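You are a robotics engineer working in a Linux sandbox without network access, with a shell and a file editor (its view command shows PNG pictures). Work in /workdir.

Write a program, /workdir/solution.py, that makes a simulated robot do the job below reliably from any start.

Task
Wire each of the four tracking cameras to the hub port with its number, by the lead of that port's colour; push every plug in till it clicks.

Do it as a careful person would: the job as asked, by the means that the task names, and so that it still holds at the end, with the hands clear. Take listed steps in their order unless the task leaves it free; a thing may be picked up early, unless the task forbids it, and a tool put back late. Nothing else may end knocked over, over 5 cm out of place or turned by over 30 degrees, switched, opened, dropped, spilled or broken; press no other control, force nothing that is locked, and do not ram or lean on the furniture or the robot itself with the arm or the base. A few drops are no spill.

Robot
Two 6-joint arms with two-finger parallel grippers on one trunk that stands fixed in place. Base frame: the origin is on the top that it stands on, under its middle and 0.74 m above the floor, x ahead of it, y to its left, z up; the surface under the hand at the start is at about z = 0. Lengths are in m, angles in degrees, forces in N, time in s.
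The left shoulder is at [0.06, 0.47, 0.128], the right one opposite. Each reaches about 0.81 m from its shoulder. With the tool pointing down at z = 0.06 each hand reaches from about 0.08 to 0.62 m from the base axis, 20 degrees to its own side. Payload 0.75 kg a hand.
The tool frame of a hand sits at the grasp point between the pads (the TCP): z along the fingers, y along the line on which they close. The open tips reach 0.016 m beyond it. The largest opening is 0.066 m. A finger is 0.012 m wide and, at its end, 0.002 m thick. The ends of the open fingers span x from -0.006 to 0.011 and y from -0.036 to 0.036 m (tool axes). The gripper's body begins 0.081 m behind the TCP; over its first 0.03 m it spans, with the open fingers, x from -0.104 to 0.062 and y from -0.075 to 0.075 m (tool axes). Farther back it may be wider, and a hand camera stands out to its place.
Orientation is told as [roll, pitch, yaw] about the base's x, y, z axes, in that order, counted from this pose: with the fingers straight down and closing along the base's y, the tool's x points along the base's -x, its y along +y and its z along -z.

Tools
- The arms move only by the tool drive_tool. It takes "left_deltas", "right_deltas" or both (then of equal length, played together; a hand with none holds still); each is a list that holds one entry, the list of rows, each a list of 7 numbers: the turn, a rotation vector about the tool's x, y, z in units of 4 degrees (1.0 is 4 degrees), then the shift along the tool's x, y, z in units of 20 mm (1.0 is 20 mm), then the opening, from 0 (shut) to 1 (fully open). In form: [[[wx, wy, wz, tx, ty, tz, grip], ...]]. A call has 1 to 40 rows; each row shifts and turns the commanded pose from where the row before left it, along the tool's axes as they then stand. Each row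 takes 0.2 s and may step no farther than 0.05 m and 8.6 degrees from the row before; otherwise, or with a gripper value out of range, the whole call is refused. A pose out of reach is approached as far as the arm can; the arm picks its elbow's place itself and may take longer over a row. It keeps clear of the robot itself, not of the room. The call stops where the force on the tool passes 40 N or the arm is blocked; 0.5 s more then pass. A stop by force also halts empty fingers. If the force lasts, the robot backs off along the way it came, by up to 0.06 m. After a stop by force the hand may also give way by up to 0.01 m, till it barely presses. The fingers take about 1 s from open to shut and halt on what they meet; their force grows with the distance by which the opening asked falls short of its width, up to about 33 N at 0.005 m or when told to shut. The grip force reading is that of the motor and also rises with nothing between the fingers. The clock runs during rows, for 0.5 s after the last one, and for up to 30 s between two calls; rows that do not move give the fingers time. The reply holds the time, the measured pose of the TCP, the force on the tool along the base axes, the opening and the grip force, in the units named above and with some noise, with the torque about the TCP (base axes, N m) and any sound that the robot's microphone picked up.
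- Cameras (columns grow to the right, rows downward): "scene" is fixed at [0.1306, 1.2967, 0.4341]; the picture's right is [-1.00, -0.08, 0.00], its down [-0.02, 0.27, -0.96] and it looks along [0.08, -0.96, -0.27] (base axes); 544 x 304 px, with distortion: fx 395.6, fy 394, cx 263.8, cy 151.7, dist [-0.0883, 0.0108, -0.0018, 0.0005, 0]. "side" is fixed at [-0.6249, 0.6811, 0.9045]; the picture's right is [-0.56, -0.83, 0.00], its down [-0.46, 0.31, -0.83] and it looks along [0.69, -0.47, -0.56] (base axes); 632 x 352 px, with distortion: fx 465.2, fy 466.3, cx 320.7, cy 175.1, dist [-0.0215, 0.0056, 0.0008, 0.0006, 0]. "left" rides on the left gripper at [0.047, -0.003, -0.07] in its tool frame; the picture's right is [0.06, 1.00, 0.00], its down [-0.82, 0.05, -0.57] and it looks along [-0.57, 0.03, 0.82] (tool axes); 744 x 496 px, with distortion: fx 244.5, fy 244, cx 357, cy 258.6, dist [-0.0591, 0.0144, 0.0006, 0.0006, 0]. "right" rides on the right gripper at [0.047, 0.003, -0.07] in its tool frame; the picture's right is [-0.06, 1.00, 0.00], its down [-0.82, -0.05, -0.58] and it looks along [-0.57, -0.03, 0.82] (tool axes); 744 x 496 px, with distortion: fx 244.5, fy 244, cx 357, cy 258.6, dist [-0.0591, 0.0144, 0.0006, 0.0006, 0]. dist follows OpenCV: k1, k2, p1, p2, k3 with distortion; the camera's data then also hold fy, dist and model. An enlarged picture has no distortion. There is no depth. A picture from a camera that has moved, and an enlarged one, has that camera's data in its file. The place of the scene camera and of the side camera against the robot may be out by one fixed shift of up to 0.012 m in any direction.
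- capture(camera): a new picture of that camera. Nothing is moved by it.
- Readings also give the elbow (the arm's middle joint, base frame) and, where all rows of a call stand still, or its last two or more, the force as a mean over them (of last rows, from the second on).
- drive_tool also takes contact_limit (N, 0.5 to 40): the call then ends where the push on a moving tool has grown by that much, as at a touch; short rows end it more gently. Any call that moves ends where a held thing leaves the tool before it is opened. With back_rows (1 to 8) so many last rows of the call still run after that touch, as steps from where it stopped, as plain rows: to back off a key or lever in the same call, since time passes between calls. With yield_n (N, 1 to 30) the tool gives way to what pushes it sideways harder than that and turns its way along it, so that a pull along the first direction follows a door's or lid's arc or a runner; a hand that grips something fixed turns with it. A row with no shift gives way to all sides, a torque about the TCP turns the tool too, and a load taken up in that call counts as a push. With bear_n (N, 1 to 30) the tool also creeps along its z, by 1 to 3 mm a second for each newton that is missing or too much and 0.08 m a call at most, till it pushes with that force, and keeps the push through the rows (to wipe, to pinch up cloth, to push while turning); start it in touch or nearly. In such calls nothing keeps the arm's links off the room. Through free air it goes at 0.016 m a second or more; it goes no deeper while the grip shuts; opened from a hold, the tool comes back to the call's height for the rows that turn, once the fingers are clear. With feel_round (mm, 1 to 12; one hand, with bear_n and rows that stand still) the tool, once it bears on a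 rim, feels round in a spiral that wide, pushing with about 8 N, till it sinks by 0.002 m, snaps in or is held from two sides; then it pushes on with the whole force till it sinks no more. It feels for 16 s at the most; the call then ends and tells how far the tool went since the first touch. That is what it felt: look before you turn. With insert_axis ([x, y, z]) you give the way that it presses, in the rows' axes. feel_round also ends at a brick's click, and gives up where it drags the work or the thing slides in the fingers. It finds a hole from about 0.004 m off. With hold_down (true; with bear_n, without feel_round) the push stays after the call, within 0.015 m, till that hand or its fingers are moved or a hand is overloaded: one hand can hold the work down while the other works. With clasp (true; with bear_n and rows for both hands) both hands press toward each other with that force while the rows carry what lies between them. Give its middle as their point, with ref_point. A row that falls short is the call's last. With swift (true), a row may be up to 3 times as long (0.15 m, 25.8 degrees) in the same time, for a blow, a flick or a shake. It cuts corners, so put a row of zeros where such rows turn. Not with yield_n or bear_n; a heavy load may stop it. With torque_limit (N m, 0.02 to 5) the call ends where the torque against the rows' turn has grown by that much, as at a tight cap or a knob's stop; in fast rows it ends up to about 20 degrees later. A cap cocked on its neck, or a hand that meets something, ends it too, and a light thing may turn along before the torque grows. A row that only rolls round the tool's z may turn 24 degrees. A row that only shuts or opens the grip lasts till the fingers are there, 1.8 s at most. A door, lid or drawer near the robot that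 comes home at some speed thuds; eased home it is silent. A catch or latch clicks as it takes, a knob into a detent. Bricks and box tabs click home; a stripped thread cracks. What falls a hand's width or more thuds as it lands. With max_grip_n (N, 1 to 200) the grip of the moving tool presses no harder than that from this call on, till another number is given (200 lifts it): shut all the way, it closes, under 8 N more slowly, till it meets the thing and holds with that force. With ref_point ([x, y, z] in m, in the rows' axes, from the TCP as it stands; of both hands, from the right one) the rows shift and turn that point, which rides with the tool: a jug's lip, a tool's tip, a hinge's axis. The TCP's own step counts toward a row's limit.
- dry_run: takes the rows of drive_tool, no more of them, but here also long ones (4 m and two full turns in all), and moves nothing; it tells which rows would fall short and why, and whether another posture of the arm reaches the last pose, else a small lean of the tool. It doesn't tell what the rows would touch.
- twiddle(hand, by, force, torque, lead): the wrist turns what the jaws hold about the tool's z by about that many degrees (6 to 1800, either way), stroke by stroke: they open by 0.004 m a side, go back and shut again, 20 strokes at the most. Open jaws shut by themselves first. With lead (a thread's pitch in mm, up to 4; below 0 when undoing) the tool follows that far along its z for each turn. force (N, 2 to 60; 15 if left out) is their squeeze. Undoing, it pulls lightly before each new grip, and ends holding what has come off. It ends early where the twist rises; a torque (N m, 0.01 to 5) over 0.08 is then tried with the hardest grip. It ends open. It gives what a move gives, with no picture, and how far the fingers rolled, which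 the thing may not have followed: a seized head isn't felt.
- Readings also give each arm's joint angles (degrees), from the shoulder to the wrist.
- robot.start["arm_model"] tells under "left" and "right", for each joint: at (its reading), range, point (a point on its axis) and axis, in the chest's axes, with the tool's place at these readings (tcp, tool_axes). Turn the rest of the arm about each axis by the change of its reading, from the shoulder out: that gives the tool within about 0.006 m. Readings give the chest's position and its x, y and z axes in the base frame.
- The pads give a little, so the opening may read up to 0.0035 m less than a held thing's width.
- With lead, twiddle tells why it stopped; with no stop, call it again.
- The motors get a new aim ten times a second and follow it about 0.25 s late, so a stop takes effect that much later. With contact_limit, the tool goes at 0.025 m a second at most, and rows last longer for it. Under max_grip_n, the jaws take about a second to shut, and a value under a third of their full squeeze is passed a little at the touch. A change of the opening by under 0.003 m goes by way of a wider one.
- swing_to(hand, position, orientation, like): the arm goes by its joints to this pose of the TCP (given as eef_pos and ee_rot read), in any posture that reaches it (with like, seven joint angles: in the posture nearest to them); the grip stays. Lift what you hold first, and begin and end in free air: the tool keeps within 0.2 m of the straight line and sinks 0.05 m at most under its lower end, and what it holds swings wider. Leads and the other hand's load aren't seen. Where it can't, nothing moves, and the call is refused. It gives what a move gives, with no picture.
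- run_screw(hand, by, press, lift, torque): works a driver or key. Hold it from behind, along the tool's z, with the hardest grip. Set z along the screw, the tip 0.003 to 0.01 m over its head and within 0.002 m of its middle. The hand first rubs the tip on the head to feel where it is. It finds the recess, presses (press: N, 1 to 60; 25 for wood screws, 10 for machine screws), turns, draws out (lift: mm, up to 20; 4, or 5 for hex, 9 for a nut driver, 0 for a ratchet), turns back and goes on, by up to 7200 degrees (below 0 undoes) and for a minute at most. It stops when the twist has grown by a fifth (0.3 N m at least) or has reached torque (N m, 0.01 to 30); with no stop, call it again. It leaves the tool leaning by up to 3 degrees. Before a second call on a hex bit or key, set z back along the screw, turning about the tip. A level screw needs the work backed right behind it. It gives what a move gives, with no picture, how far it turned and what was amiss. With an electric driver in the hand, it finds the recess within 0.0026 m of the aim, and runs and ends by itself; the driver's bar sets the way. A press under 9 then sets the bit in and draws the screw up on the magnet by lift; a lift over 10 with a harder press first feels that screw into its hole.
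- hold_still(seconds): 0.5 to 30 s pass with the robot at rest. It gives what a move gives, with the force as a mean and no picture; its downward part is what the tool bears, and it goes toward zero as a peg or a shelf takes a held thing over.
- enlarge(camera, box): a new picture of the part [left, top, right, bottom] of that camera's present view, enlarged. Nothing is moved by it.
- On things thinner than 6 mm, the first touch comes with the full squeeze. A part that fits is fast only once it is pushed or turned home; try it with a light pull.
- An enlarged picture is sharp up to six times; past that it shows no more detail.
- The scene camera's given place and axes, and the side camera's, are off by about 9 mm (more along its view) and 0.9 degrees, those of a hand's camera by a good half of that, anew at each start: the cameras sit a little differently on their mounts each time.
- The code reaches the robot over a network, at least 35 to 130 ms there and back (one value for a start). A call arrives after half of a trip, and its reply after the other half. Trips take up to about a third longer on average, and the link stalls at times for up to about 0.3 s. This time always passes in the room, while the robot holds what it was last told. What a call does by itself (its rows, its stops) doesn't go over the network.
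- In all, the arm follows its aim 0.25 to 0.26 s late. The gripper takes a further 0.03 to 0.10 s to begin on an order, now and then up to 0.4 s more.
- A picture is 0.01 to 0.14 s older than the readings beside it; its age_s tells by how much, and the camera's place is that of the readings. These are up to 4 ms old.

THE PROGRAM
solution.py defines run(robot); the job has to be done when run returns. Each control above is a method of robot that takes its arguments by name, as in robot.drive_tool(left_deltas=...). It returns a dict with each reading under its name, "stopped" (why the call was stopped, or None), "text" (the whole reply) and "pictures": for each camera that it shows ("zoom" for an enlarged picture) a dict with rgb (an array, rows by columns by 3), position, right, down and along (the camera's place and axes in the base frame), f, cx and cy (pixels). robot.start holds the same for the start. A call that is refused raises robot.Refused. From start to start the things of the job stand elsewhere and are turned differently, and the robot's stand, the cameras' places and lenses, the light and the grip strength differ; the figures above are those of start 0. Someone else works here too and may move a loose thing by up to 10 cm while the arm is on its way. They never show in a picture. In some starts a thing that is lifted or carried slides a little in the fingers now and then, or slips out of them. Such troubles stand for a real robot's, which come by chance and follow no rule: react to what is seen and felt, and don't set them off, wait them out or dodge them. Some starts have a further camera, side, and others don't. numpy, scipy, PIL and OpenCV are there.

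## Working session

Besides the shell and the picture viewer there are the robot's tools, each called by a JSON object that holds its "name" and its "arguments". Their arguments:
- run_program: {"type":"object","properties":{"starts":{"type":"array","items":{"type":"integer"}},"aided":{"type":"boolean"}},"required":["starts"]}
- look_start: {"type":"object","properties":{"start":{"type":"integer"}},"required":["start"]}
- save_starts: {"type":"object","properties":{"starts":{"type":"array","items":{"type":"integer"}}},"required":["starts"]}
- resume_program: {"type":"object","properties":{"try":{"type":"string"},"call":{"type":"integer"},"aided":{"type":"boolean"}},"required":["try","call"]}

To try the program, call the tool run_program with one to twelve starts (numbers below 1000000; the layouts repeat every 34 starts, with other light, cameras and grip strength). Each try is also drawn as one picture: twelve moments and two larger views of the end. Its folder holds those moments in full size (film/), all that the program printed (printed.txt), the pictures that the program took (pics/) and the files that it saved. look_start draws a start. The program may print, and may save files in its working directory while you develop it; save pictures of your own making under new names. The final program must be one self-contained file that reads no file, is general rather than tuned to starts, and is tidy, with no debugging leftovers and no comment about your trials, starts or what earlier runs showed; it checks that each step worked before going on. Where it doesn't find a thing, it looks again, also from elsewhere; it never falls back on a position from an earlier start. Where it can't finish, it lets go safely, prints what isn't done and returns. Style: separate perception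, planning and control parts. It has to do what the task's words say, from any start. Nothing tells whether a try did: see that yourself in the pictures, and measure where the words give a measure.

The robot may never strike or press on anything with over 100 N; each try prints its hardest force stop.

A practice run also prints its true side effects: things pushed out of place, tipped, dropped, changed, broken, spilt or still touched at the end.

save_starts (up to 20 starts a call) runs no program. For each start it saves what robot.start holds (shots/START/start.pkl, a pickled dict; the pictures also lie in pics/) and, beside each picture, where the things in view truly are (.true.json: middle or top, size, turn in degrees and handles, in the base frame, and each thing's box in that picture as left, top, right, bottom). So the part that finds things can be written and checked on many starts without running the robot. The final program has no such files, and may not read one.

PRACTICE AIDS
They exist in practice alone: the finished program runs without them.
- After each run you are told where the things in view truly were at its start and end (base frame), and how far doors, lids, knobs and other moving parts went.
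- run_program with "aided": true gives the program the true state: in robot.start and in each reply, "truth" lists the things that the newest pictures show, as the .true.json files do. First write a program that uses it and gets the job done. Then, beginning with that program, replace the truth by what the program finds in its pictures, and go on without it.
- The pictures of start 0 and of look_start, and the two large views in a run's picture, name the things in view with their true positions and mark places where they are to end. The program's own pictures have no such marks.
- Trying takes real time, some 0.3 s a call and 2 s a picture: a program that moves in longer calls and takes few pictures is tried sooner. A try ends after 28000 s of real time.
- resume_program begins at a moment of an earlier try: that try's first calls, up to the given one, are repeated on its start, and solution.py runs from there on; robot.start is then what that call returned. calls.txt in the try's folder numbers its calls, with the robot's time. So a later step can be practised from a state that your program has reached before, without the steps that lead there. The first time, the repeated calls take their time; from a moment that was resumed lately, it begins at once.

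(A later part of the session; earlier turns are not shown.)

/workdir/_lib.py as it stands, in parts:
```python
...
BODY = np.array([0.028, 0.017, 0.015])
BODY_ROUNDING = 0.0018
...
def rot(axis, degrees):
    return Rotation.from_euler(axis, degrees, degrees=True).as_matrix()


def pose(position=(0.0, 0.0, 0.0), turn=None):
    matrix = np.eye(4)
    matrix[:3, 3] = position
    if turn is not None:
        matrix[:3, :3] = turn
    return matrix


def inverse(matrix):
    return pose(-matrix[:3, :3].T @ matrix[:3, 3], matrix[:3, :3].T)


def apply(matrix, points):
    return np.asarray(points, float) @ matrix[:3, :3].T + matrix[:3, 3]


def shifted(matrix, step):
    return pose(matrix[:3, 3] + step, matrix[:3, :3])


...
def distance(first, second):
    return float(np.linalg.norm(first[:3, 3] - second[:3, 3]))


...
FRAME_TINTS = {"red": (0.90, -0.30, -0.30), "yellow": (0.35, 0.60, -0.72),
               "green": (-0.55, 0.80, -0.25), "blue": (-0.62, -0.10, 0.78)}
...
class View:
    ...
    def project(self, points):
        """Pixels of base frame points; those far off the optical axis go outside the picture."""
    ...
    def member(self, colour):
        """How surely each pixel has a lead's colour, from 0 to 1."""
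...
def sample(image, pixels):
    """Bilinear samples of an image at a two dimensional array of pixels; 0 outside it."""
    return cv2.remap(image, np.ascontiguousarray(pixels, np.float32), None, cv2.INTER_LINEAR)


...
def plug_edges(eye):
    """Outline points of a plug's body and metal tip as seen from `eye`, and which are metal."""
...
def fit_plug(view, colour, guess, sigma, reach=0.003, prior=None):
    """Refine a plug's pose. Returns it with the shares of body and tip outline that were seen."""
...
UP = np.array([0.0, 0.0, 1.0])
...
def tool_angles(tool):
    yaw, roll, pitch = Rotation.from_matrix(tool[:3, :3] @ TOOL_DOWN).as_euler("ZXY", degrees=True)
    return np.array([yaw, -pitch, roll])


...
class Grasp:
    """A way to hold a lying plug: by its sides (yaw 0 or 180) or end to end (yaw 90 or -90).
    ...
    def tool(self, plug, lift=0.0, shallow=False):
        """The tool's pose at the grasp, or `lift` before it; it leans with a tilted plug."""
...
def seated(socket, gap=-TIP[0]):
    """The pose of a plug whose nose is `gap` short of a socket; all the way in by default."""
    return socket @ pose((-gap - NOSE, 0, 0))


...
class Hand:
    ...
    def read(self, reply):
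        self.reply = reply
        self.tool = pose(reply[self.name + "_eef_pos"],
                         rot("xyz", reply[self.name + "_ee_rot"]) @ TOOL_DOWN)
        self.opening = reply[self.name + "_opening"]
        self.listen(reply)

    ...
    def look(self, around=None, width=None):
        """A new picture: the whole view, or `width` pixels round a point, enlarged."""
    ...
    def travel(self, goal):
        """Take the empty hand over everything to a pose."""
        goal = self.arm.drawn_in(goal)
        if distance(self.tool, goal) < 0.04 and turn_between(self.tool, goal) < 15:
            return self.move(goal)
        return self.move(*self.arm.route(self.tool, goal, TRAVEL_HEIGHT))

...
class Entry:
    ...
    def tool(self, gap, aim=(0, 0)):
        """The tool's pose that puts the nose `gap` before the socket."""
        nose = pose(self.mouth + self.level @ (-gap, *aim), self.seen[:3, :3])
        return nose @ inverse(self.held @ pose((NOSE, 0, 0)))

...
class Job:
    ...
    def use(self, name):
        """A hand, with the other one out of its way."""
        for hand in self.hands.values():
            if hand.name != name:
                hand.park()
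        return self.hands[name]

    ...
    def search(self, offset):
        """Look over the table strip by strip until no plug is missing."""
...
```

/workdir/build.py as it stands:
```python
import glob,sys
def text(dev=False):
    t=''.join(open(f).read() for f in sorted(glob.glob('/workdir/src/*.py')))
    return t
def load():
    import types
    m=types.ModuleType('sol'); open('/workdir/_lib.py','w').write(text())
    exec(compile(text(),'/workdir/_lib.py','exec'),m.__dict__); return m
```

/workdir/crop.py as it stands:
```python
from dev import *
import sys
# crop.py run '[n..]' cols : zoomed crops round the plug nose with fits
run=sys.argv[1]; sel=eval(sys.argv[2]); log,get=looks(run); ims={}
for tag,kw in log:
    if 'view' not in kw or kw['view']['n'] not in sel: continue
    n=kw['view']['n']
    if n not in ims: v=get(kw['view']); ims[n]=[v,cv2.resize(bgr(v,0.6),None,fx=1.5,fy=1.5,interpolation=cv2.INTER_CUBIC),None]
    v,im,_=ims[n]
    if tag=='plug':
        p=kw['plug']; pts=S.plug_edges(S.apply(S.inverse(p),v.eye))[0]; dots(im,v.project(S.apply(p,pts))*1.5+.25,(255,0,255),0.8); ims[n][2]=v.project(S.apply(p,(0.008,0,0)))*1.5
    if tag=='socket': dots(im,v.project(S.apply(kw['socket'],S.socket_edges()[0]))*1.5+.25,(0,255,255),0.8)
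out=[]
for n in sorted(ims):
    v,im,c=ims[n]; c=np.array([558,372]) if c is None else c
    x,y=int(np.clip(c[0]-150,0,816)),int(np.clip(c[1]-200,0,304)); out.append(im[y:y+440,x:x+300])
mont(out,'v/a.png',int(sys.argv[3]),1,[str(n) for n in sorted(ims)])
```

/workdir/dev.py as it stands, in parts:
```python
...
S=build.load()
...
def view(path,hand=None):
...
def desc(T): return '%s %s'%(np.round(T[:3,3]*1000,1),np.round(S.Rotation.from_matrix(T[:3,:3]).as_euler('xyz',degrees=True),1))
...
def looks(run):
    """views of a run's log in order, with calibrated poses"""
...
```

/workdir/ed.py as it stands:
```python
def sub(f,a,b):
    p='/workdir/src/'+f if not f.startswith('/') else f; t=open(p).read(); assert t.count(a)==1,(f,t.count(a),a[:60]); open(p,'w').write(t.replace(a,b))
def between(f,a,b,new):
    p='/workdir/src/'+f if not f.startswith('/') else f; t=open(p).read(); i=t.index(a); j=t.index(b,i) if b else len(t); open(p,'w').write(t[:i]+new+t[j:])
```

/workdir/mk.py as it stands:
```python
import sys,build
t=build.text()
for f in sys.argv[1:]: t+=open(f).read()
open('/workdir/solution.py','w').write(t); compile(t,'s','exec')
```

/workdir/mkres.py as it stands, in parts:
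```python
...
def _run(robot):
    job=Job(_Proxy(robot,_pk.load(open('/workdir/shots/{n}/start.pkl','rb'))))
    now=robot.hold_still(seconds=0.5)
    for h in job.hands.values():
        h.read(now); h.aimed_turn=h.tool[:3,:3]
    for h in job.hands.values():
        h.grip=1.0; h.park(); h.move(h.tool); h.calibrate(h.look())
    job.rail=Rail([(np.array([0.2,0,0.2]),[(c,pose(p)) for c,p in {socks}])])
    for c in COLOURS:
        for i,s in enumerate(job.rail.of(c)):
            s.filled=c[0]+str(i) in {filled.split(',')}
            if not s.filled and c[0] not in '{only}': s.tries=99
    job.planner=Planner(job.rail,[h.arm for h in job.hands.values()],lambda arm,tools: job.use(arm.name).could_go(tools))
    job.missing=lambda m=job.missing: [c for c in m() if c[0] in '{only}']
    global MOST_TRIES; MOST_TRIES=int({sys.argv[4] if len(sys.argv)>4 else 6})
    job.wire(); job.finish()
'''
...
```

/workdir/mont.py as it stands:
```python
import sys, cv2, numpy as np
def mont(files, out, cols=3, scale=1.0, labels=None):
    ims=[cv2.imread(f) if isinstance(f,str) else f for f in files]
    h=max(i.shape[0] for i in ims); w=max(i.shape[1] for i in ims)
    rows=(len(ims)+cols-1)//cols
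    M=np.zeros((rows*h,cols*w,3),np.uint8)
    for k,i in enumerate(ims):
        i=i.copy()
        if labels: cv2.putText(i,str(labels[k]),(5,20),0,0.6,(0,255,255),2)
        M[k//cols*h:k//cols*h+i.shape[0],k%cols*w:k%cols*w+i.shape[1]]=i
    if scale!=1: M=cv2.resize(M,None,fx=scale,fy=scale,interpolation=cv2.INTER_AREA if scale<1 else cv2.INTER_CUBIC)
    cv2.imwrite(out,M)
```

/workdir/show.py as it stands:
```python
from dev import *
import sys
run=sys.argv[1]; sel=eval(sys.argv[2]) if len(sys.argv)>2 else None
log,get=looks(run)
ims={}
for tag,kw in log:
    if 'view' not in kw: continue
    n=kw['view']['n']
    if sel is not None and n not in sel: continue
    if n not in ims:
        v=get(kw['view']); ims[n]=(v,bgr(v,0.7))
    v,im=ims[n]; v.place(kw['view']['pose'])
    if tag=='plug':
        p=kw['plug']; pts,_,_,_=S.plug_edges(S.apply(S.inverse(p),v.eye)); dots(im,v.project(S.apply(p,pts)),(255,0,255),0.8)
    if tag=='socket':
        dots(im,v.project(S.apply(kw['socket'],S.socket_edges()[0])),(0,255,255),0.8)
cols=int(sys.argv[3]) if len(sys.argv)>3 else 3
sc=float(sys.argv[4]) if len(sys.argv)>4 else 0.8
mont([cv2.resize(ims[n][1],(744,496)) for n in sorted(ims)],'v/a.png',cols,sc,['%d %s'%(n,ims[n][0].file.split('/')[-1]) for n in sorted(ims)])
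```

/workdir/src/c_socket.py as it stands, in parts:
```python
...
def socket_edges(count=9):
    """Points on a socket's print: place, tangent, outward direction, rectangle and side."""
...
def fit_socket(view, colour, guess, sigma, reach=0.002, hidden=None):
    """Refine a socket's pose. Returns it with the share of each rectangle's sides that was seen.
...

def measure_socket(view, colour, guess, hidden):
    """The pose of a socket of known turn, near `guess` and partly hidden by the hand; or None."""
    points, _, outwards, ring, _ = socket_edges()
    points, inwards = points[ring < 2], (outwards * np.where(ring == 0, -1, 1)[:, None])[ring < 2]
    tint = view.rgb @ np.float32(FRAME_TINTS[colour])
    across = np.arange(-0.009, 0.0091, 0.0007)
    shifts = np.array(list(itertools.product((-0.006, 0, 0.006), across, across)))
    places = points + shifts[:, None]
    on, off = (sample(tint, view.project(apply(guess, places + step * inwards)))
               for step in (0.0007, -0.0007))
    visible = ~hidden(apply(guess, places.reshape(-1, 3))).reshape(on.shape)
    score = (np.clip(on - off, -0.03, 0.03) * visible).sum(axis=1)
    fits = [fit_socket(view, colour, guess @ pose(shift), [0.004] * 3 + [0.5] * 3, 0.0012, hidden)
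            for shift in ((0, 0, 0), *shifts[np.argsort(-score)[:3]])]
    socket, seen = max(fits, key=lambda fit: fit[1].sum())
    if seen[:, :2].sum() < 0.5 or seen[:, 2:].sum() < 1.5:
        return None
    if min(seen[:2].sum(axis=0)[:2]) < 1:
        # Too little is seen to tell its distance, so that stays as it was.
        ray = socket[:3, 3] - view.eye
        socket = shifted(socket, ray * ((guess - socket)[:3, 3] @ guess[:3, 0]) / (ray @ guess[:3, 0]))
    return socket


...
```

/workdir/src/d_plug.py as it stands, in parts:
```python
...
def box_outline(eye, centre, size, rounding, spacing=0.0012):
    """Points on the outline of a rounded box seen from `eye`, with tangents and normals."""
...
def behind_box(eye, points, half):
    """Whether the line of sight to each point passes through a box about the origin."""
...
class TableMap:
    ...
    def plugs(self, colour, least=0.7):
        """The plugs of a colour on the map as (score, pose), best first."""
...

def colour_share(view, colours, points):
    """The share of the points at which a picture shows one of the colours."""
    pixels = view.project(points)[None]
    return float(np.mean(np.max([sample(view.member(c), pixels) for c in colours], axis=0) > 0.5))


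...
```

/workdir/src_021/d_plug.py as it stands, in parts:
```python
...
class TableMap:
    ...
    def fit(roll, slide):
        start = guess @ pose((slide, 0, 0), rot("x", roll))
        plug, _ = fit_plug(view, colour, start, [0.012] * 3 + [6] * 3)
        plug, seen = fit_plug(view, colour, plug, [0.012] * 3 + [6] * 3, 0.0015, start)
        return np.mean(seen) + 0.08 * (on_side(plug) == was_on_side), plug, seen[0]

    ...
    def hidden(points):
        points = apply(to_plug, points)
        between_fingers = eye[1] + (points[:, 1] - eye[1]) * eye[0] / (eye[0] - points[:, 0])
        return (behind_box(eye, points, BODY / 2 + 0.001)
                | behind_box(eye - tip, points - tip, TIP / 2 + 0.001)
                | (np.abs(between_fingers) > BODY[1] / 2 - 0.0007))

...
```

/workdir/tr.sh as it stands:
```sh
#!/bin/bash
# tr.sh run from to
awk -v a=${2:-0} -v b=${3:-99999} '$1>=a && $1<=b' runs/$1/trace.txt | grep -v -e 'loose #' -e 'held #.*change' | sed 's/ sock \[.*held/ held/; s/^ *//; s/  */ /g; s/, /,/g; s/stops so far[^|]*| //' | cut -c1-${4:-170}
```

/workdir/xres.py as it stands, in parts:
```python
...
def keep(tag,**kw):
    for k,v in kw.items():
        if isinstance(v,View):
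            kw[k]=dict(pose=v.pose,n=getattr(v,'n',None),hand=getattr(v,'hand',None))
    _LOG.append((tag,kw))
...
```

```bash
cd /workdir; cat > t21.py <<'E'
from dev import *
import sys
rows=[]
for run in sorted(glob.glob('runs/025_*')+glob.glob('runs/022_*')):
    log,get=looks(run); tool=None
    for tag,kw in log:
        if tag=='look': tool=kw['tool']
        if tag=='plug' and kw['kind']=='held':
            v=get(kw['view']); p=kw['plug']; c=kw['colour']
            _,seen=S.fit_plug(v,c,p,[0.0005]*3+[0.5]*3,0.0006)
            pts,_,out,metal=S.plug_edges(S.apply(S.inverse(p),v.eye))
            m=lambda q: S.sample(v.member(c),v.project(S.apply(p,q[~metal]))[None]).mean()
            h=S.inverse(tool)@p
            pitch=S.tool_angles(tool)[1]
            rows.append((run[5:],kw['view']['n'],c[0],round(seen[0],2),round(seen[1],2),round(float(m(pts-0.001*out)),2),round(float(m(pts+0.0015*out)),2),int(pitch),desc(h)))
rows.sort(key=lambda r:r[3])
for r in rows[:32]: print(*r)
print(len(rows),np.percentile([r[3] for r in rows],[25,50,75]))
E
python3 t21.py
```

```text
022_start12 111 r 0.24 0.35 1.0 0.53 25 [ 0.7 -0.  11.9] [ 178.5  -25.6 -178.5]
022_start11 77 y 0.28 0.81 0.88 0.4 28 [-1.   0.3 11.8] [-178.8  -33.5  178.9]
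022_start11 78 y 0.29 0.67 0.83 0.41 27 [-1.   0.3 11.8] [-178.8  -33.5  178.9]
022_start12 84 r 0.3 0.92 1.0 0.52 21 [ 0.1  0.2 12.6] [-179.7  -21.7 -179.2]
022_start11 76 y 0.31 0.4 0.88 0.44 28 [-1.   0.3 11.8] [-178.8  -33.5  178.9]
022_start12 83 r 0.31 0.96 1.0 0.51 21 [ 0.3  0.2 12.2] [-179.9  -22.5 -179.1]
022_start12 110 r 0.31 0.43 0.99 0.57 25 [ 0.7 -0.  11.9] [ 178.5  -25.6 -178.5]
022_start11 53 y 0.32 0.58 0.95 0.3 40 [-0.4  0.2  6.4] [-178.3  -11.3  179.2]
022_start11 74 y 0.34 0.0 0.96 0.59 39 [-0.3  0.1 14.1] [-179.2  -43.9 -179.9]
022_start12 109 r 0.34 0.52 1.0 0.48 29 [ 0.7 -0.  11.9] [ 178.5  -25.6 -178.5]
025_start8 80 r 0.34 0.86 1.0 0.33 29 [ 6.   0.3 13.9] [ 179.7  -33.5 -178.9]
022_start12 116 r 0.35 0.84 1.0 0.53 28 [ 0.7 -0.1 12.8] [ 178.8  -29.  -178.7]
022_start9 122 b 0.35 0.76 1.0 0.56 23 [ 0.2  0.1 12.7] [-179.8  -22.1 -179.9]
022_start12 108 r 0.36 0.05 1.0 0.61 29 [ 0.7  0.1 12.7] [ 179.5  -29.1 -179.5]
022_start12 115 r 0.36 0.95 1.0 0.51 28 [ 0.7  0.1 12.8] [ 179.8  -29.  -179.9]
022_start9 67 r 0.36 0.72 1.0 0.57 22 [-2.1  0.3 14.7] [-178.9  -24.2  179. ]
022_start9 68 r 0.36 0.72 1.0 0.54 22 [-2.   0.3 14.5] [-179.5  -24.4  179.4]
025_start17 62 y 0.38 0.79 0.84 0.34 43 [-3.2 -0.3  8.3] [ 177.2  -24.6 -176.9]
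022_start11 52 y 0.4 0.0 1.0 0.42 40 [ 1.9  0.1 12.7] [-178.9  -40.4  178.9]
022_start11 71 y 0.4 0.0 0.96 0.53 38 [-0.1  0.2 13.5] [-179.3  -43.8  179.5]
025_start14 98 r 0.4 0.52 0.97 0.52 38 [-3.4  0.5 22.5] [ 178.7  -30.6 -177.6]
025_start17 58 y 0.4 0.59 0.82 0.19 43 [-0.1 -0.   7.1] [ 179.8  -15.7 -179.6]
025_start8 91 r 0.4 1.0 0.99 0.45 24 [ 0.   0.2 14.7] [-179.1  -19.8  179.2]
022_start11 105 r 0.41 1.0 1.0 0.49 20 [ 2.1  0.3 16.1] [-179.1  -22.1  179.9]
022_start11 106 r 0.41 1.0 1.0 0.53 20 [ 2.   0.3 16.5] [-179.3  -21.7  179.9]
025_start15 61 r 0.42 1.0 1.0 0.55 31 [-0.7  0.  14.3] [ 179.2  -35.1 -178.9]
022_start11 70 y 0.44 0.0 0.97 0.53 38 [-0.1  0.2 13.5] [-179.3  -43.8  179.5]
022_start11 118 r 0.45 1.0 1.0 0.4 29 [ 0.   0.3 13.8] [-177.9  -35.8  177.8]
022_start12 24 y 0.45 1.0 1.0 0.5 24 [-0.2 -0.1 12.4] [ 179.3  -25.8 -178.7]
025_start17 134 r 0.45 0.83 1.0 0.32 36 [ 2.2 -0.3 12.9] [ 177.1  -30.9 -177.2]
025_start8 77 r 0.45 0.68 1.0 0.36 32 [ 7.   0.3 15. ] [ 179.9  -30.8 -178.6]
022_start11 75 y 0.46 0.2 0.96 0.32 39 [-1.   0.3 11.8] [-178.8  -33.5  178.9]
232 [0.51 0.61 0.71]
```

```bash
cd /workdir; cat > t22.py <<'E'
import glob,re,collections
st=collections.defaultdict(collections.Counter)
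for run in sorted(glob.glob('runs/02[125]_*')):
    pitch=None; first=False
    for l in open(run+'/trace.txt'):
        m=re.search(r'take (\w+) grasp\((-?\d+),(-?\d+),(-?\d+)\)',l)
        if m: pitch=int(m[3]); first=True; rolled=m[4]!='0'
        key=(run[5:8]>='022',pitch)
        if first and ('enter False' in l or 'home False' in l or 'lined False' in l or 'touch' in l and 'went' not in l): st[key][l.split()[2]]+=1; first=False
        if first and 'home True' in l: st[key]['ok']+=1; first=False
for k in sorted(st): print(k,dict(st[k]))
E
python3 t22.py; python3 crop.py runs/025_start17 '[58,59,62,63,131,134,135,136]' 8; cp v/a.png v/b.png; python3 crop.py runs/025_start14 '[98,101,104,107]' 8
```

```text
(False, 19) {'home': 1}
(False, 25) {'home': 12, 'ok': 47, 'lined': 4}
(False, 31) {'ok': 4, 'home': 2, 'lined': 1}
(False, 37) {'ok': 8}
(False, 42) {'lined': 3, 'home': 1}
(True, 19) {'ok': 1}
(True, 25) {'lined': 4, 'ok': 56, 'enter': 2}
(True, 31) {'ok': 12, 'enter': 1}
(True, 37) {'lined': 1, 'ok': 8, 'enter': 1}
(True, 42) {'lined': 1, 'home': 2, 'ok': 2, 'enter': 2}
```

View /workdir/v/b.png

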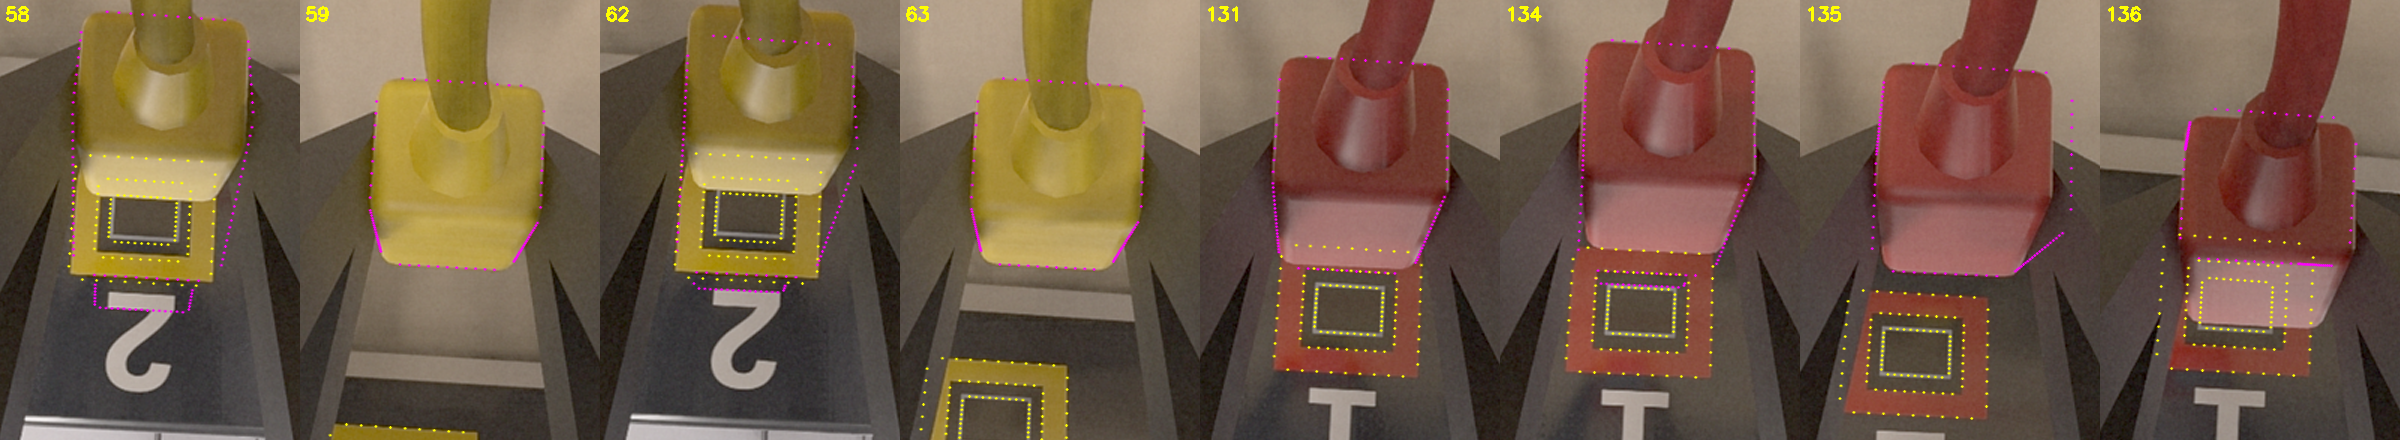

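```bash
cd /workdir; sed -e 's/    job.wire(); job.finish()/    BODYX/' mkres.py > mkres2.py; python3 - <<'E'
t=open('/workdir/mkres2.py').read()
t=t.replace("    BODYX\n","{open(sys.argv[5]).read()}\n")
open('/workdir/mkres2.py','w').write(t)
open('/workdir/body1.txt','w').write('''    for s in sorted(job.rail.sockets,key=lambda s:-s.rough[1,3]):
        h=job.use('left' if s.rough[1,3]>0 else 'right')
        for pitch,gap,lift in ((25,0.0,0.045),(12,-0.005,0.06)):
            h.travel(shifted(Grasp(0,pitch).tool(seated(s.rough,gap)),lift*UP))
            v=h.look(s.rough[:3,3],200); keep('seat',view=v,socket=s.rough,colour=s.colour)
''')
E
python3 mkres2.py 025_start15 r0,r1,y0,y1,g0,g1,b0,b1 r 6 body1.txt
```

```text
[('red', [0.436, 0.1015, 0.0235]), ('red', [0.4375, 0.257, 0.039]), ('yellow', [0.435, -0.342, 0.031]), ('yellow', [0.434, 0.032, 0.024]), ('green', [0.436, -0.017, 0.029]), ('green', [0.431, 0.386, 0.033]), ('blue', [0.438, -0.208, 0.0305]), ('blue', [0.4305, -0.0715, 0.0185])]
```

{"name": "resume_program", "arguments": {"try": "025_start15", "call": 433}}

```text
start 15: the program ran to its end; ended at 665 s after 39 calls; force stops 2, the hardest at 40 N; side effects: none; picture: runs/026_start15/film.png
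truly, at the start (base frame, m): blue lead middle [0.26, -0.052, 0.003]; blue plug middle [0.289, 0.261, 0.008], turned -17.0 degrees; blue plug middle [0.242, -0.368, 0.008], turned 173.0 degrees; red lead middle [0.327, 0.147, 0.003]; red plug middle [0.35, 0.466, 0.008], turned -4.0 degrees; red plug middle [0.301, -0.168, 0.008], turned -177.0 degrees; green lead middle [0.358, 0.043, 0.004]; green plug middle [0.266, 0.336, 0.008], turned 5.0 degrees; green plug middle [0.382, -0.266, 0.008], turned 170.0 degrees; yellow lead middle [0.294, 0.024, 0.005]; yellow plug middle [0.317, 0.34, 0.008], turned 5.0 degrees; yellow plug middle [0.333, -0.281, 0.008], turned -149.0 degrees
truly, at the end (base frame, m): blue lead middle [0.313, -0.093, 0.014]; blue plug middle [0.411, -0.054, 0.035], turned -91.0 degrees; blue plug middle [0.411, -0.195, 0.034], turned -90.0 degrees; red lead middle [0.343, 0.098, 0.023]; red plug middle [0.411, 0.235, 0.034], turned -91.0 degrees; red plug middle [0.411, 0.096, 0.034], turned -92.0 degrees; green lead middle [0.357, 0.126, 0.023]; green plug middle [0.411, 0.364, 0.034], turned 94.0 degrees; green plug middle [0.411, -0.005, 0.034], turned -90.0 degrees; yellow lead middle [0.271, -0.129, 0.011]; yellow plug middle [0.409, 0.047, 0.033], turned -97.0 degrees; yellow plug middle [0.411, -0.325, 0.034], turned -90.0 degrees
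{}
```

```bash
cd /workdir; python3 show.py runs/026_start15 'range(2,18)' 4 0.55
```

```text
(no output)
```

View /workdir/v/a.png

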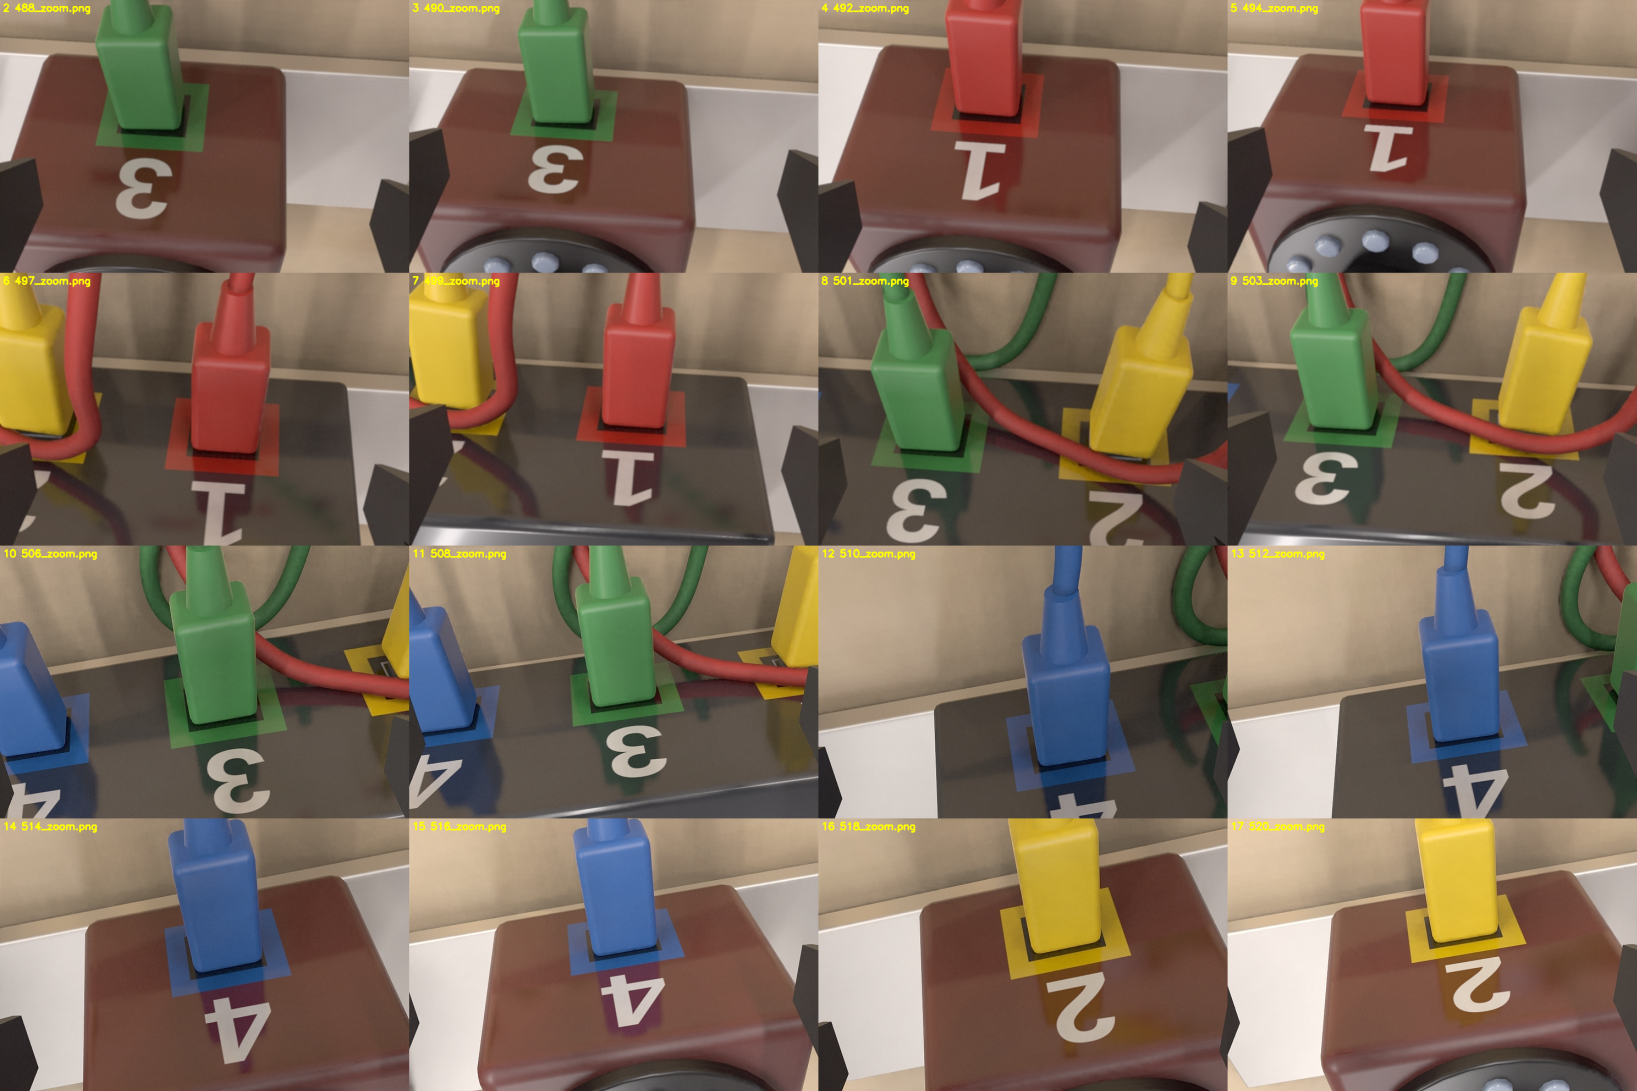

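```bash
cd /workdir; python3 - <<'E'
from ed import *
between('c_socket.py','def measure_socket(','    socket, seen = max(fits','''def likely_sockets(view, colour, guess, hidden=None):
    """The three poses near `guess`, and turned like it, at which a frame stands out best."""
    points, _, outwards, ring, _ = socket_edges()
    points, inwards = points[ring < 2], (outwards * np.where(ring == 0, -1, 1)[:, None])[ring < 2]
    tint = view.rgb @ np.float32(FRAME_TINTS[colour])
    across = np.arange(-0.0105, 0.0106, 0.0007)
    shifts = np.array(list(itertools.product((-0.006, 0, 0.006), across, across)))
    places = points + shifts[:, None]
    on, off = (sample(tint, view.project(apply(guess, places + step * inwards)))
               for step in (0.0007, -0.0007))
    contrast = np.clip(on - off, -0.03, 0.03)
    if hidden is not None:
        contrast *= ~hidden(apply(guess, places.reshape(-1, 3))).reshape(on.shape)
    return [guess @ pose(shift) for shift in shifts[np.argsort(-contrast.sum(axis=1))[:3]]]


def measure_socket(view, colour, guess, hidden):
    """The pose of a socket of known turn, near `guess` and partly hidden by the hand; or None."""
    fits = [fit_socket(view, colour, start, [0.004] * 3 + [0.5] * 3, 0.0012, hidden)
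            for start in (guess, *likely_sockets(view, colour, guess, hidden))]
''')
sub('d_plug.py','def colour_share(','''def measure_seat(view, colour, guess):
    """How far a plug stands out of its socket, which is near `guess`; None if that isn't seen."""
    body = pose((-BODY[0] / 2, 0, 0))
    fits = []
    for start in likely_sockets(view, colour, guess):
        local = inverse(start @ body)
        fits.append(fit_socket(view, colour, start, [0.004] * 3 + [2] * 3, 0.0012, lambda points:
                               behind_box(apply(local, view.eye), apply(local, points), BODY / 2)))
    socket, seen = max(fits, key=lambda fit: fit[1].sum())
    if min(seen[0, :2].max(), seen[0, 2], seen[1, 2]) < 0.4:
        return None
    outline = box_outline(apply(inverse(socket @ body), view.eye), (0, 0, 0), BODY, BODY_ROUNDING)
    edge = outline[(outline[:, 4] > 0) & (outline[:, 0] > 0)]
    gaps = np.arange(-0.001, 0.008, 0.0001)
    places = edge[:, :3] - gaps[:, None, None] * (1, 0, 0)
    tint = view.rgb @ np.float32(FRAME_TINTS[colour])
    on, off = (sample(tint, view.project(apply(socket @ body, places + step * edge[:, 6:])))
               for step in (-0.0004, 0.0004))
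    return gaps[np.argmax(np.median(on - off, axis=1))]


def colour_share(''')
E
cat > t23.py <<'E'
from dev import *
import sys
run=sys.argv[1]; log,get=looks(run)
for tag,kw in log:
    if tag=='seat':
        v=get(kw['view']); t=time.time(); g=kw['socket']
        if len(sys.argv)>2:
            g=S.shifted(g,0*S.UP)
        r=S.measure_seat(v,kw['colour'],g); print(kw['view']['n'],kw['colour'],None if r is None else round(r*1000,1),round(time.time()-t,2))
E
python3 t23.py runs/026_start15
```

```text
2 green None 0.22
3 green None 0.2
4 red 1.0 0.19
5 red None 0.18
6 red 0.9 0.18
7 red 0.8 0.18
8 yellow None 0.17
9 yellow None 0.18
10 green 0.6 0.29
11 green 0.7 0.18
12 blue None 0.16
13 blue 0.2 0.19
14 blue 0.6 0.2
15 blue 0.3 0.2
16 yellow 0.5 0.2
17 yellow 0.4 0.18
```

```bash
cd /workdir; cat > t23.py <<'E'
from dev import *
import sys
run=sys.argv[1]; log,get=looks(run)
log0=pickle.load(open(sys.argv[2]+'/log.pkl','rb'))
seen=[(kw['view']['hand'],kw['socket']) for t,kw in log0 if t=='socket']
for tag,kw in log:
    if tag=='seat':
        v=get(kw['view']); g=kw['socket']
        c=[s for h,s in seen if h==v.hand and S.distance(s,g)<0.028]
        if not c: continue
        r=S.measure_seat(v,kw['colour'],c[-1]); print(kw['view']['n'],kw['colour'],None if r is None else round(r*1000,1),desc(c[-1]))
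E
python3 t23.py runs/026_start15 runs/025_start15
```

```text
2 green 0.8 [428.2 370.5  29.7] [2.1 3.3 1.7]
3 green 0.4 [428.2 370.5  29.7] [2.1 3.3 1.7]
4 red 1.0 [432.2 244.3  32.6] [2.8 1.5 2.3]
5 red 0.9 [432.2 244.3  32.6] [2.8 1.5 2.3]
6 red 0.9 [437.3 105.6  39. ] [ 1.7 -0.4  4.9]
7 red 0.8 [437.3 105.6  39. ] [ 1.7 -0.4  4.9]
8 yellow None [433.3  55.3  34.9] [2.4 0.7 2.1]
9 yellow None [433.3  55.3  34.9] [2.4 0.7 2.1]
10 green 0.6 [436.8  -9.2  37.3] [-5.2 -1.6  3. ]
11 green 0.7 [436.8  -9.2  37.3] [-5.2 -1.6  3. ]
12 blue 0.0 [436.3 -57.1  38. ] [-5.3 -1.6  2.9]
13 blue 0.2 [436.3 -57.1  38. ] [-5.3 -1.6  2.9]
14 blue 0.3 [ 434.  -197.3   35. ] [-5.8 -0.4  3.7]
15 blue 0.3 [ 434.  -197.3   35. ] [-5.8 -0.4  3.7]
16 yellow 0.5 [ 430.6 -325.8   32.3] [-5.7  1.7  4.1]
17 yellow 0.4 [ 430.6 -325.8   32.3] [-5.7  1.7  4.1]
```

```bash
cd /workdir; python3 - <<'E'
from ed import *
# ---- held fit: reject an outline that the colour runs on beyond
between('d_plug.py','def measure_held(','def measure_seat(','''def outline_colour(view, colour, plugs):
    """For each pose of a plug: how its outline stands out, and how far its ends spill colour."""
    points, tangents, outwards, metal = plug_edges(apply(inverse(plugs[0]), view.eye))

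    def coloured(probes):
        probes = np.einsum("nij,kj->nki", plugs[:, :3, :3], probes) + plugs[:, None, :3, 3]
        return sample(view.member(colour), view.project(probes))

    within, outside, middle = (coloured(probes[~metal]) for probes in (
        points - 0.001 * outwards, points + 0.001 * outwards, 0.45 * points))
    ends = [(tangents[:, 1] * points[:, 2] * side > 0)[~metal] for side in (-1, 1)]
    spill = np.max([outside @ end / max(end.sum(), 1) for end in ends], axis=0)
    # Unlike a plug, a socket's frame has no colour in its middle.
    return (within - outside).mean(axis=1) + 2 * np.minimum(middle.mean(axis=1) - 0.45, 0), spill


def measure_held(view, colour, guess):
    """The pose of a plug between the fingers, wherever it has slid to from `guess`; or None."""
    tries = np.array([guess] + [guess @ pose((x, 0, z), turn)
                                for turn in rot("y", np.arange(-24.0, 25.0, 6.0)[:, None])
                                for x in np.arange(-0.014, 0.0141, 0.002)
                                for z in np.arange(-0.012, 0.0091, 0.0015)])
    starts = guess, *tries[np.argsort(-outline_colour(view, colour, tries)[0])[:5]]
    found = []
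    for start in starts:
        plug, seen = fit_plug(view, colour, start, [0.005, 0.002, 0.005, 2, 6, 2], 0.002)
        (contrast,), (spill,) = outline_colour(view, colour, plug[None])
        seen = seen[0] + 0.3 * seen[1]
        if seen > 0.45 and contrast > 0.2 and spill < 0.8:
            found.append((seen + contrast + 0.15 * (start is guess), plug))
    return max(found, key=lambda fit: fit[0], default=(0, None))[1]


''')
E
cat > t21.py <<'E'
from dev import *
import sys
rows=[]
for run in sorted(glob.glob('runs/025_*')):
    log,get=looks(run); tool=None; pitch=None
    for tag,kw in log:
        if tag=='look': tool=kw['tool']
        if tag=='plug' and kw['kind']=='held':
            v=get(kw['view']); p=kw['plug']; c=kw['colour']
            (con,),(sp,)=S.outline_colour(v,c,p[None])
            g=kw['guess']; h=S.inverse(tool)@g
            if abs(h[1,3])<1e-6: nom=h
            new=S.measure_held(v,c,tool@nom)
            d=None if new is None else np.round(1000*(S.apply(S.inverse(p)@new,(S.NOSE,0,0))-(S.NOSE,0,0)),1)
            rows.append((run[5:],kw['view']['n'],c[0],round(con,2),round(sp,2),int(S.tool_angles(tool)[1]),d))
for r in rows:
    if r[4]>0.6 or r[6] is None or np.abs(r[6]).max()>1: print(*r)
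print(len(rows),np.percentile([r[4] for r in rows],[25,50,75,90]))
E
python3 t21.py
```

```text
025_start13 23 y 0.68 0.64 20 [ 0. -0.  0.]
025_start13 55 g 0.79 0.64 19 [0. 0. 0.]
025_start13 65 g 0.86 0.64 23 [-0.  0. -0.]
025_start13 74 b 0.72 0.64 20 [0. 0. 0.]
025_start13 83 r 0.69 0.64 23 [ 0. -0. -0.]
025_start13 117 r 0.78 0.64 27 [0. 0. 0.]
025_start13 120 r 0.75 0.64 28 [-0.1  0.   0. ]
025_start13 123 r 0.75 0.61 28 [-0.  0.  0.]
025_start14 18 y 0.6 0.66 25 [ 0. -0.  0.]
025_start14 39 g 0.89 0.64 23 [-0.  0. -0.]
025_start14 50 g 0.83 0.73 27 [-0. -0.  0.]
025_start14 59 b 0.66 0.64 26 [ 0. -0. -0.]
025_start14 74 b 0.57 0.63 27 [-0.  0. -0.]
025_start14 84 r 0.56 0.64 22 [ 0. -0. -0.]
025_start14 101 r 0.7 1.0 27 None
025_start14 104 r 0.61 1.0 52 None
025_start14 107 r 0.62 1.0 33 None
025_start15 16 r 0.52 0.71 23 [-0. -0.  0.]
025_start15 32 g 0.82 0.64 42 [-0.  0. -0.]
025_start15 41 y 0.6 0.73 22 [ 0. -0. -0.]
025_start15 62 r 0.47 0.64 35 [ 0.  0. -0.]
025_start15 74 y 0.66 0.64 24 [-0.  0. -0.]
025_start15 85 g 0.75 0.73 21 [-0. -0.  0.]
025_start15 91 g 0.81 0.65 22 [ 0. -0. -0.]
025_start15 101 b 0.58 0.73 25 [-0.  0.  0.]
025_start15 115 b 0.74 0.64 32 [ 0.  0. -0.]
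025_start16 21 y 0.55 0.66 26 [-0.  0. -0.]
025_start16 30 g 0.78 0.63 35 [-0. -0.  0.]
025_start16 41 y 0.56 0.67 23 [-0. -0.  0.]
025_start16 51 g 0.84 0.64 21 [ 0.  0. -0.]
025_start16 84 r 0.6 0.64 23 [ 0.  0. -0.]
025_start17 41 g 0.81 0.64 34 [-0.  0. -0.]
025_start17 62 y 0.47 0.74 43 [-2.6  0.4  4. ]
025_start17 73 y 0.67 0.64 27 [ 0.  0. -0.]
025_start17 82 b 0.63 0.64 27 [-0.  0. -0.]
025_start17 107 r 0.63 0.64 24 [0. 0. 0.]
025_start17 131 r 0.56 0.64 39 [ 0. -0. -0.]
025_start17 134 r 0.62 0.64 36 [-0.3  2.4  0.1]
025_start17 135 r 0.67 0.45 28 [7.8 2.7 0.4]
025_start17 136 r 0.8 0.57 43 [-10.8   0.5  23.2]
025_start17 139 r 0.79 0.55 56 None
025_start17 142 r 0.76 0.55 57 [-1.1  3.2 -3.4]
025_start18 22 g 0.81 0.64 23 [-0. -0. -0.]
025_start18 25 g 0.83 0.64 22 [-0.  0.  0.]
025_start18 47 y 0.65 0.64 24 [-0. -0. -0.]
025_start18 58 y 0.61 0.64 23 [ 0. -0.  0.]
025_start18 67 r 0.52 0.64 23 [-0. -0. -0.]
025_start18 70 r 0.52 0.64 21 [-0. -0. -0.]
025_start18 79 r 0.63 0.71 24 [ 0.  0. -0.]
025_start18 88 b 0.73 0.64 24 [-0. -0.  0.]
025_start18 101 b 0.61 0.91 36 [1.  0.9 6.2]
025_start6 21 y 0.63 0.68 25 [0. 0. 0.]
025_start6 38 y 0.72 0.61 23 [ 0. -0. -0.]
025_start6 47 r 0.79 0.65 25 [-0. -0.  0.]
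025_start6 66 r 0.59 0.69 25 [-0.  0. -0.]
025_start6 76 g 0.88 0.64 24 [-0. -0.  0.]
025_start6 97 b 0.71 0.64 23 [ 0. -0.  0.]
025_start8 35 y 0.58 0.67 24 [-0.  0. -0.]
025_start8 45 y 0.66 0.69 24 [-0.  0.  0.]
025_start8 55 g 0.88 0.64 25 [ 0. -0.  0.]
025_start8 66 g 0.74 0.64 36 [-0. -0.  0.]
025_start8 67 g 0.81 0.64 31 [ 0. -0. -0.]
025_start8 76 r 0.61 1.0 40 [-0.7 -0.3  1.2]
025_start8 77 r 0.55 0.82 32 None
025_start8 80 r 0.57 0.64 29 [-0.1  0.   0. ]
025_start8 91 r 0.45 0.64 24 [-0.  0. -0.]
025_start8 100 b 0.64 0.64 24 [0. 0. 0.]
89 [0.57 0.64 0.64 0.73]
```

```bash
cd /workdir; python3 crop.py runs/025_start8 '[76,77,80]' 8; cp v/a.png v/b.png; python3 crop.py runs/025_start18 '[101,102,103]' 8; python3 -c "
import cv2,numpy as np
a=cv2.imread('v/a.png');b=cv2.imread('v/b.png');cv2.imwrite('v/a.png',np.hstack([b[:,:900],a[:,:900]]))"; ./tr.sh 025_start18 0 9999 170 | grep -A14 'msock #101' | cut -c1-150;  ./tr.sh 025_start8 0 9999 170 | grep -A10 'msock #76' | cut -c1-150
```

```text
495 c382 msock #101 [0.0,0.5,0.4]
495 c382 sight True off [-57.5,2.7,-1.1] held [1.5,-0.3,13.3] [-180,-41,179]
497 c384 msock #102 [-0.0,0.4,0.3]
497 c384 sight True off [-35.6,-1.0,-2.0] held [1.5,-0.3,13.3] [-180,-41,179]
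499 c386 msock #103 [-0.0,0.4,-0.6]
499 c386 sight True off [-13.6,-1.8,-1.6] held [1.5,-0.3,13.3] [-180,-41,179]
508 c396 enter True 10 [-3.8,-0.7,-0.8] [-2.7,1.3,2.7] [0.9,-0.3,1.3] [3.1,0.4,-1.1] [3.7,0.4,-1.0]
512 c397 ! right the right tool went since the first touch: [0.0082,0.0002,-0.0007] | heard: snap | stopped in row 2 (right hand): the force on the to
512 c397 bear 16 3 [0.0,-1.8,0.2] spare 36
512 c397 home True [14.3,1.2,-2.7]
514 c400 sockets #104 []
521 c403 sockets #105 []
527 c405 sockets #106 []
536 c408 sockets #107 []
536 c408 INSPECTED True
360 c260 msock #76 [0.0,-0.8,-0.0]
360 c260 sight True off [-58.6,-4.5,5.2] held [4.5,0.7,11.9] [-179,-34,179]
362 c262 msock #77 [-0.5,0.2,-0.6]
362 c262 sight True off [-58.2,4.3,-10.9] held [7.0,0.3,15.0] [180,-31,-179]
364 c264 msock #78 [0.0,0.8,0.0]
364 c264 sight True off [-33.3,-1.1,3.8] held [7.0,0.3,15.0] [180,-31,-179]
366 c266 msock #79 [1.1,0.2,-0.6]
366 c266 sight True off [-17.9,0.0,0.0] held [7.0,0.3,15.0] [180,-31,-179]
372 c274 enter True 8 [-3.3,0.3,0.7] [-2.8,0.4,0.8] [0.0,1.1,-0.5] [2.9,-0.1,-0.4] [3.7,-0.2,0.0]
378 c275 ! left the left tool went since the first touch: [0.0055,-0.0009,0.0] | stopped in row 2 (left hand): the force on the tool passed its limit 
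378 c275 bear 16 2 [4.3,-6.9,3.2] spare 81
```

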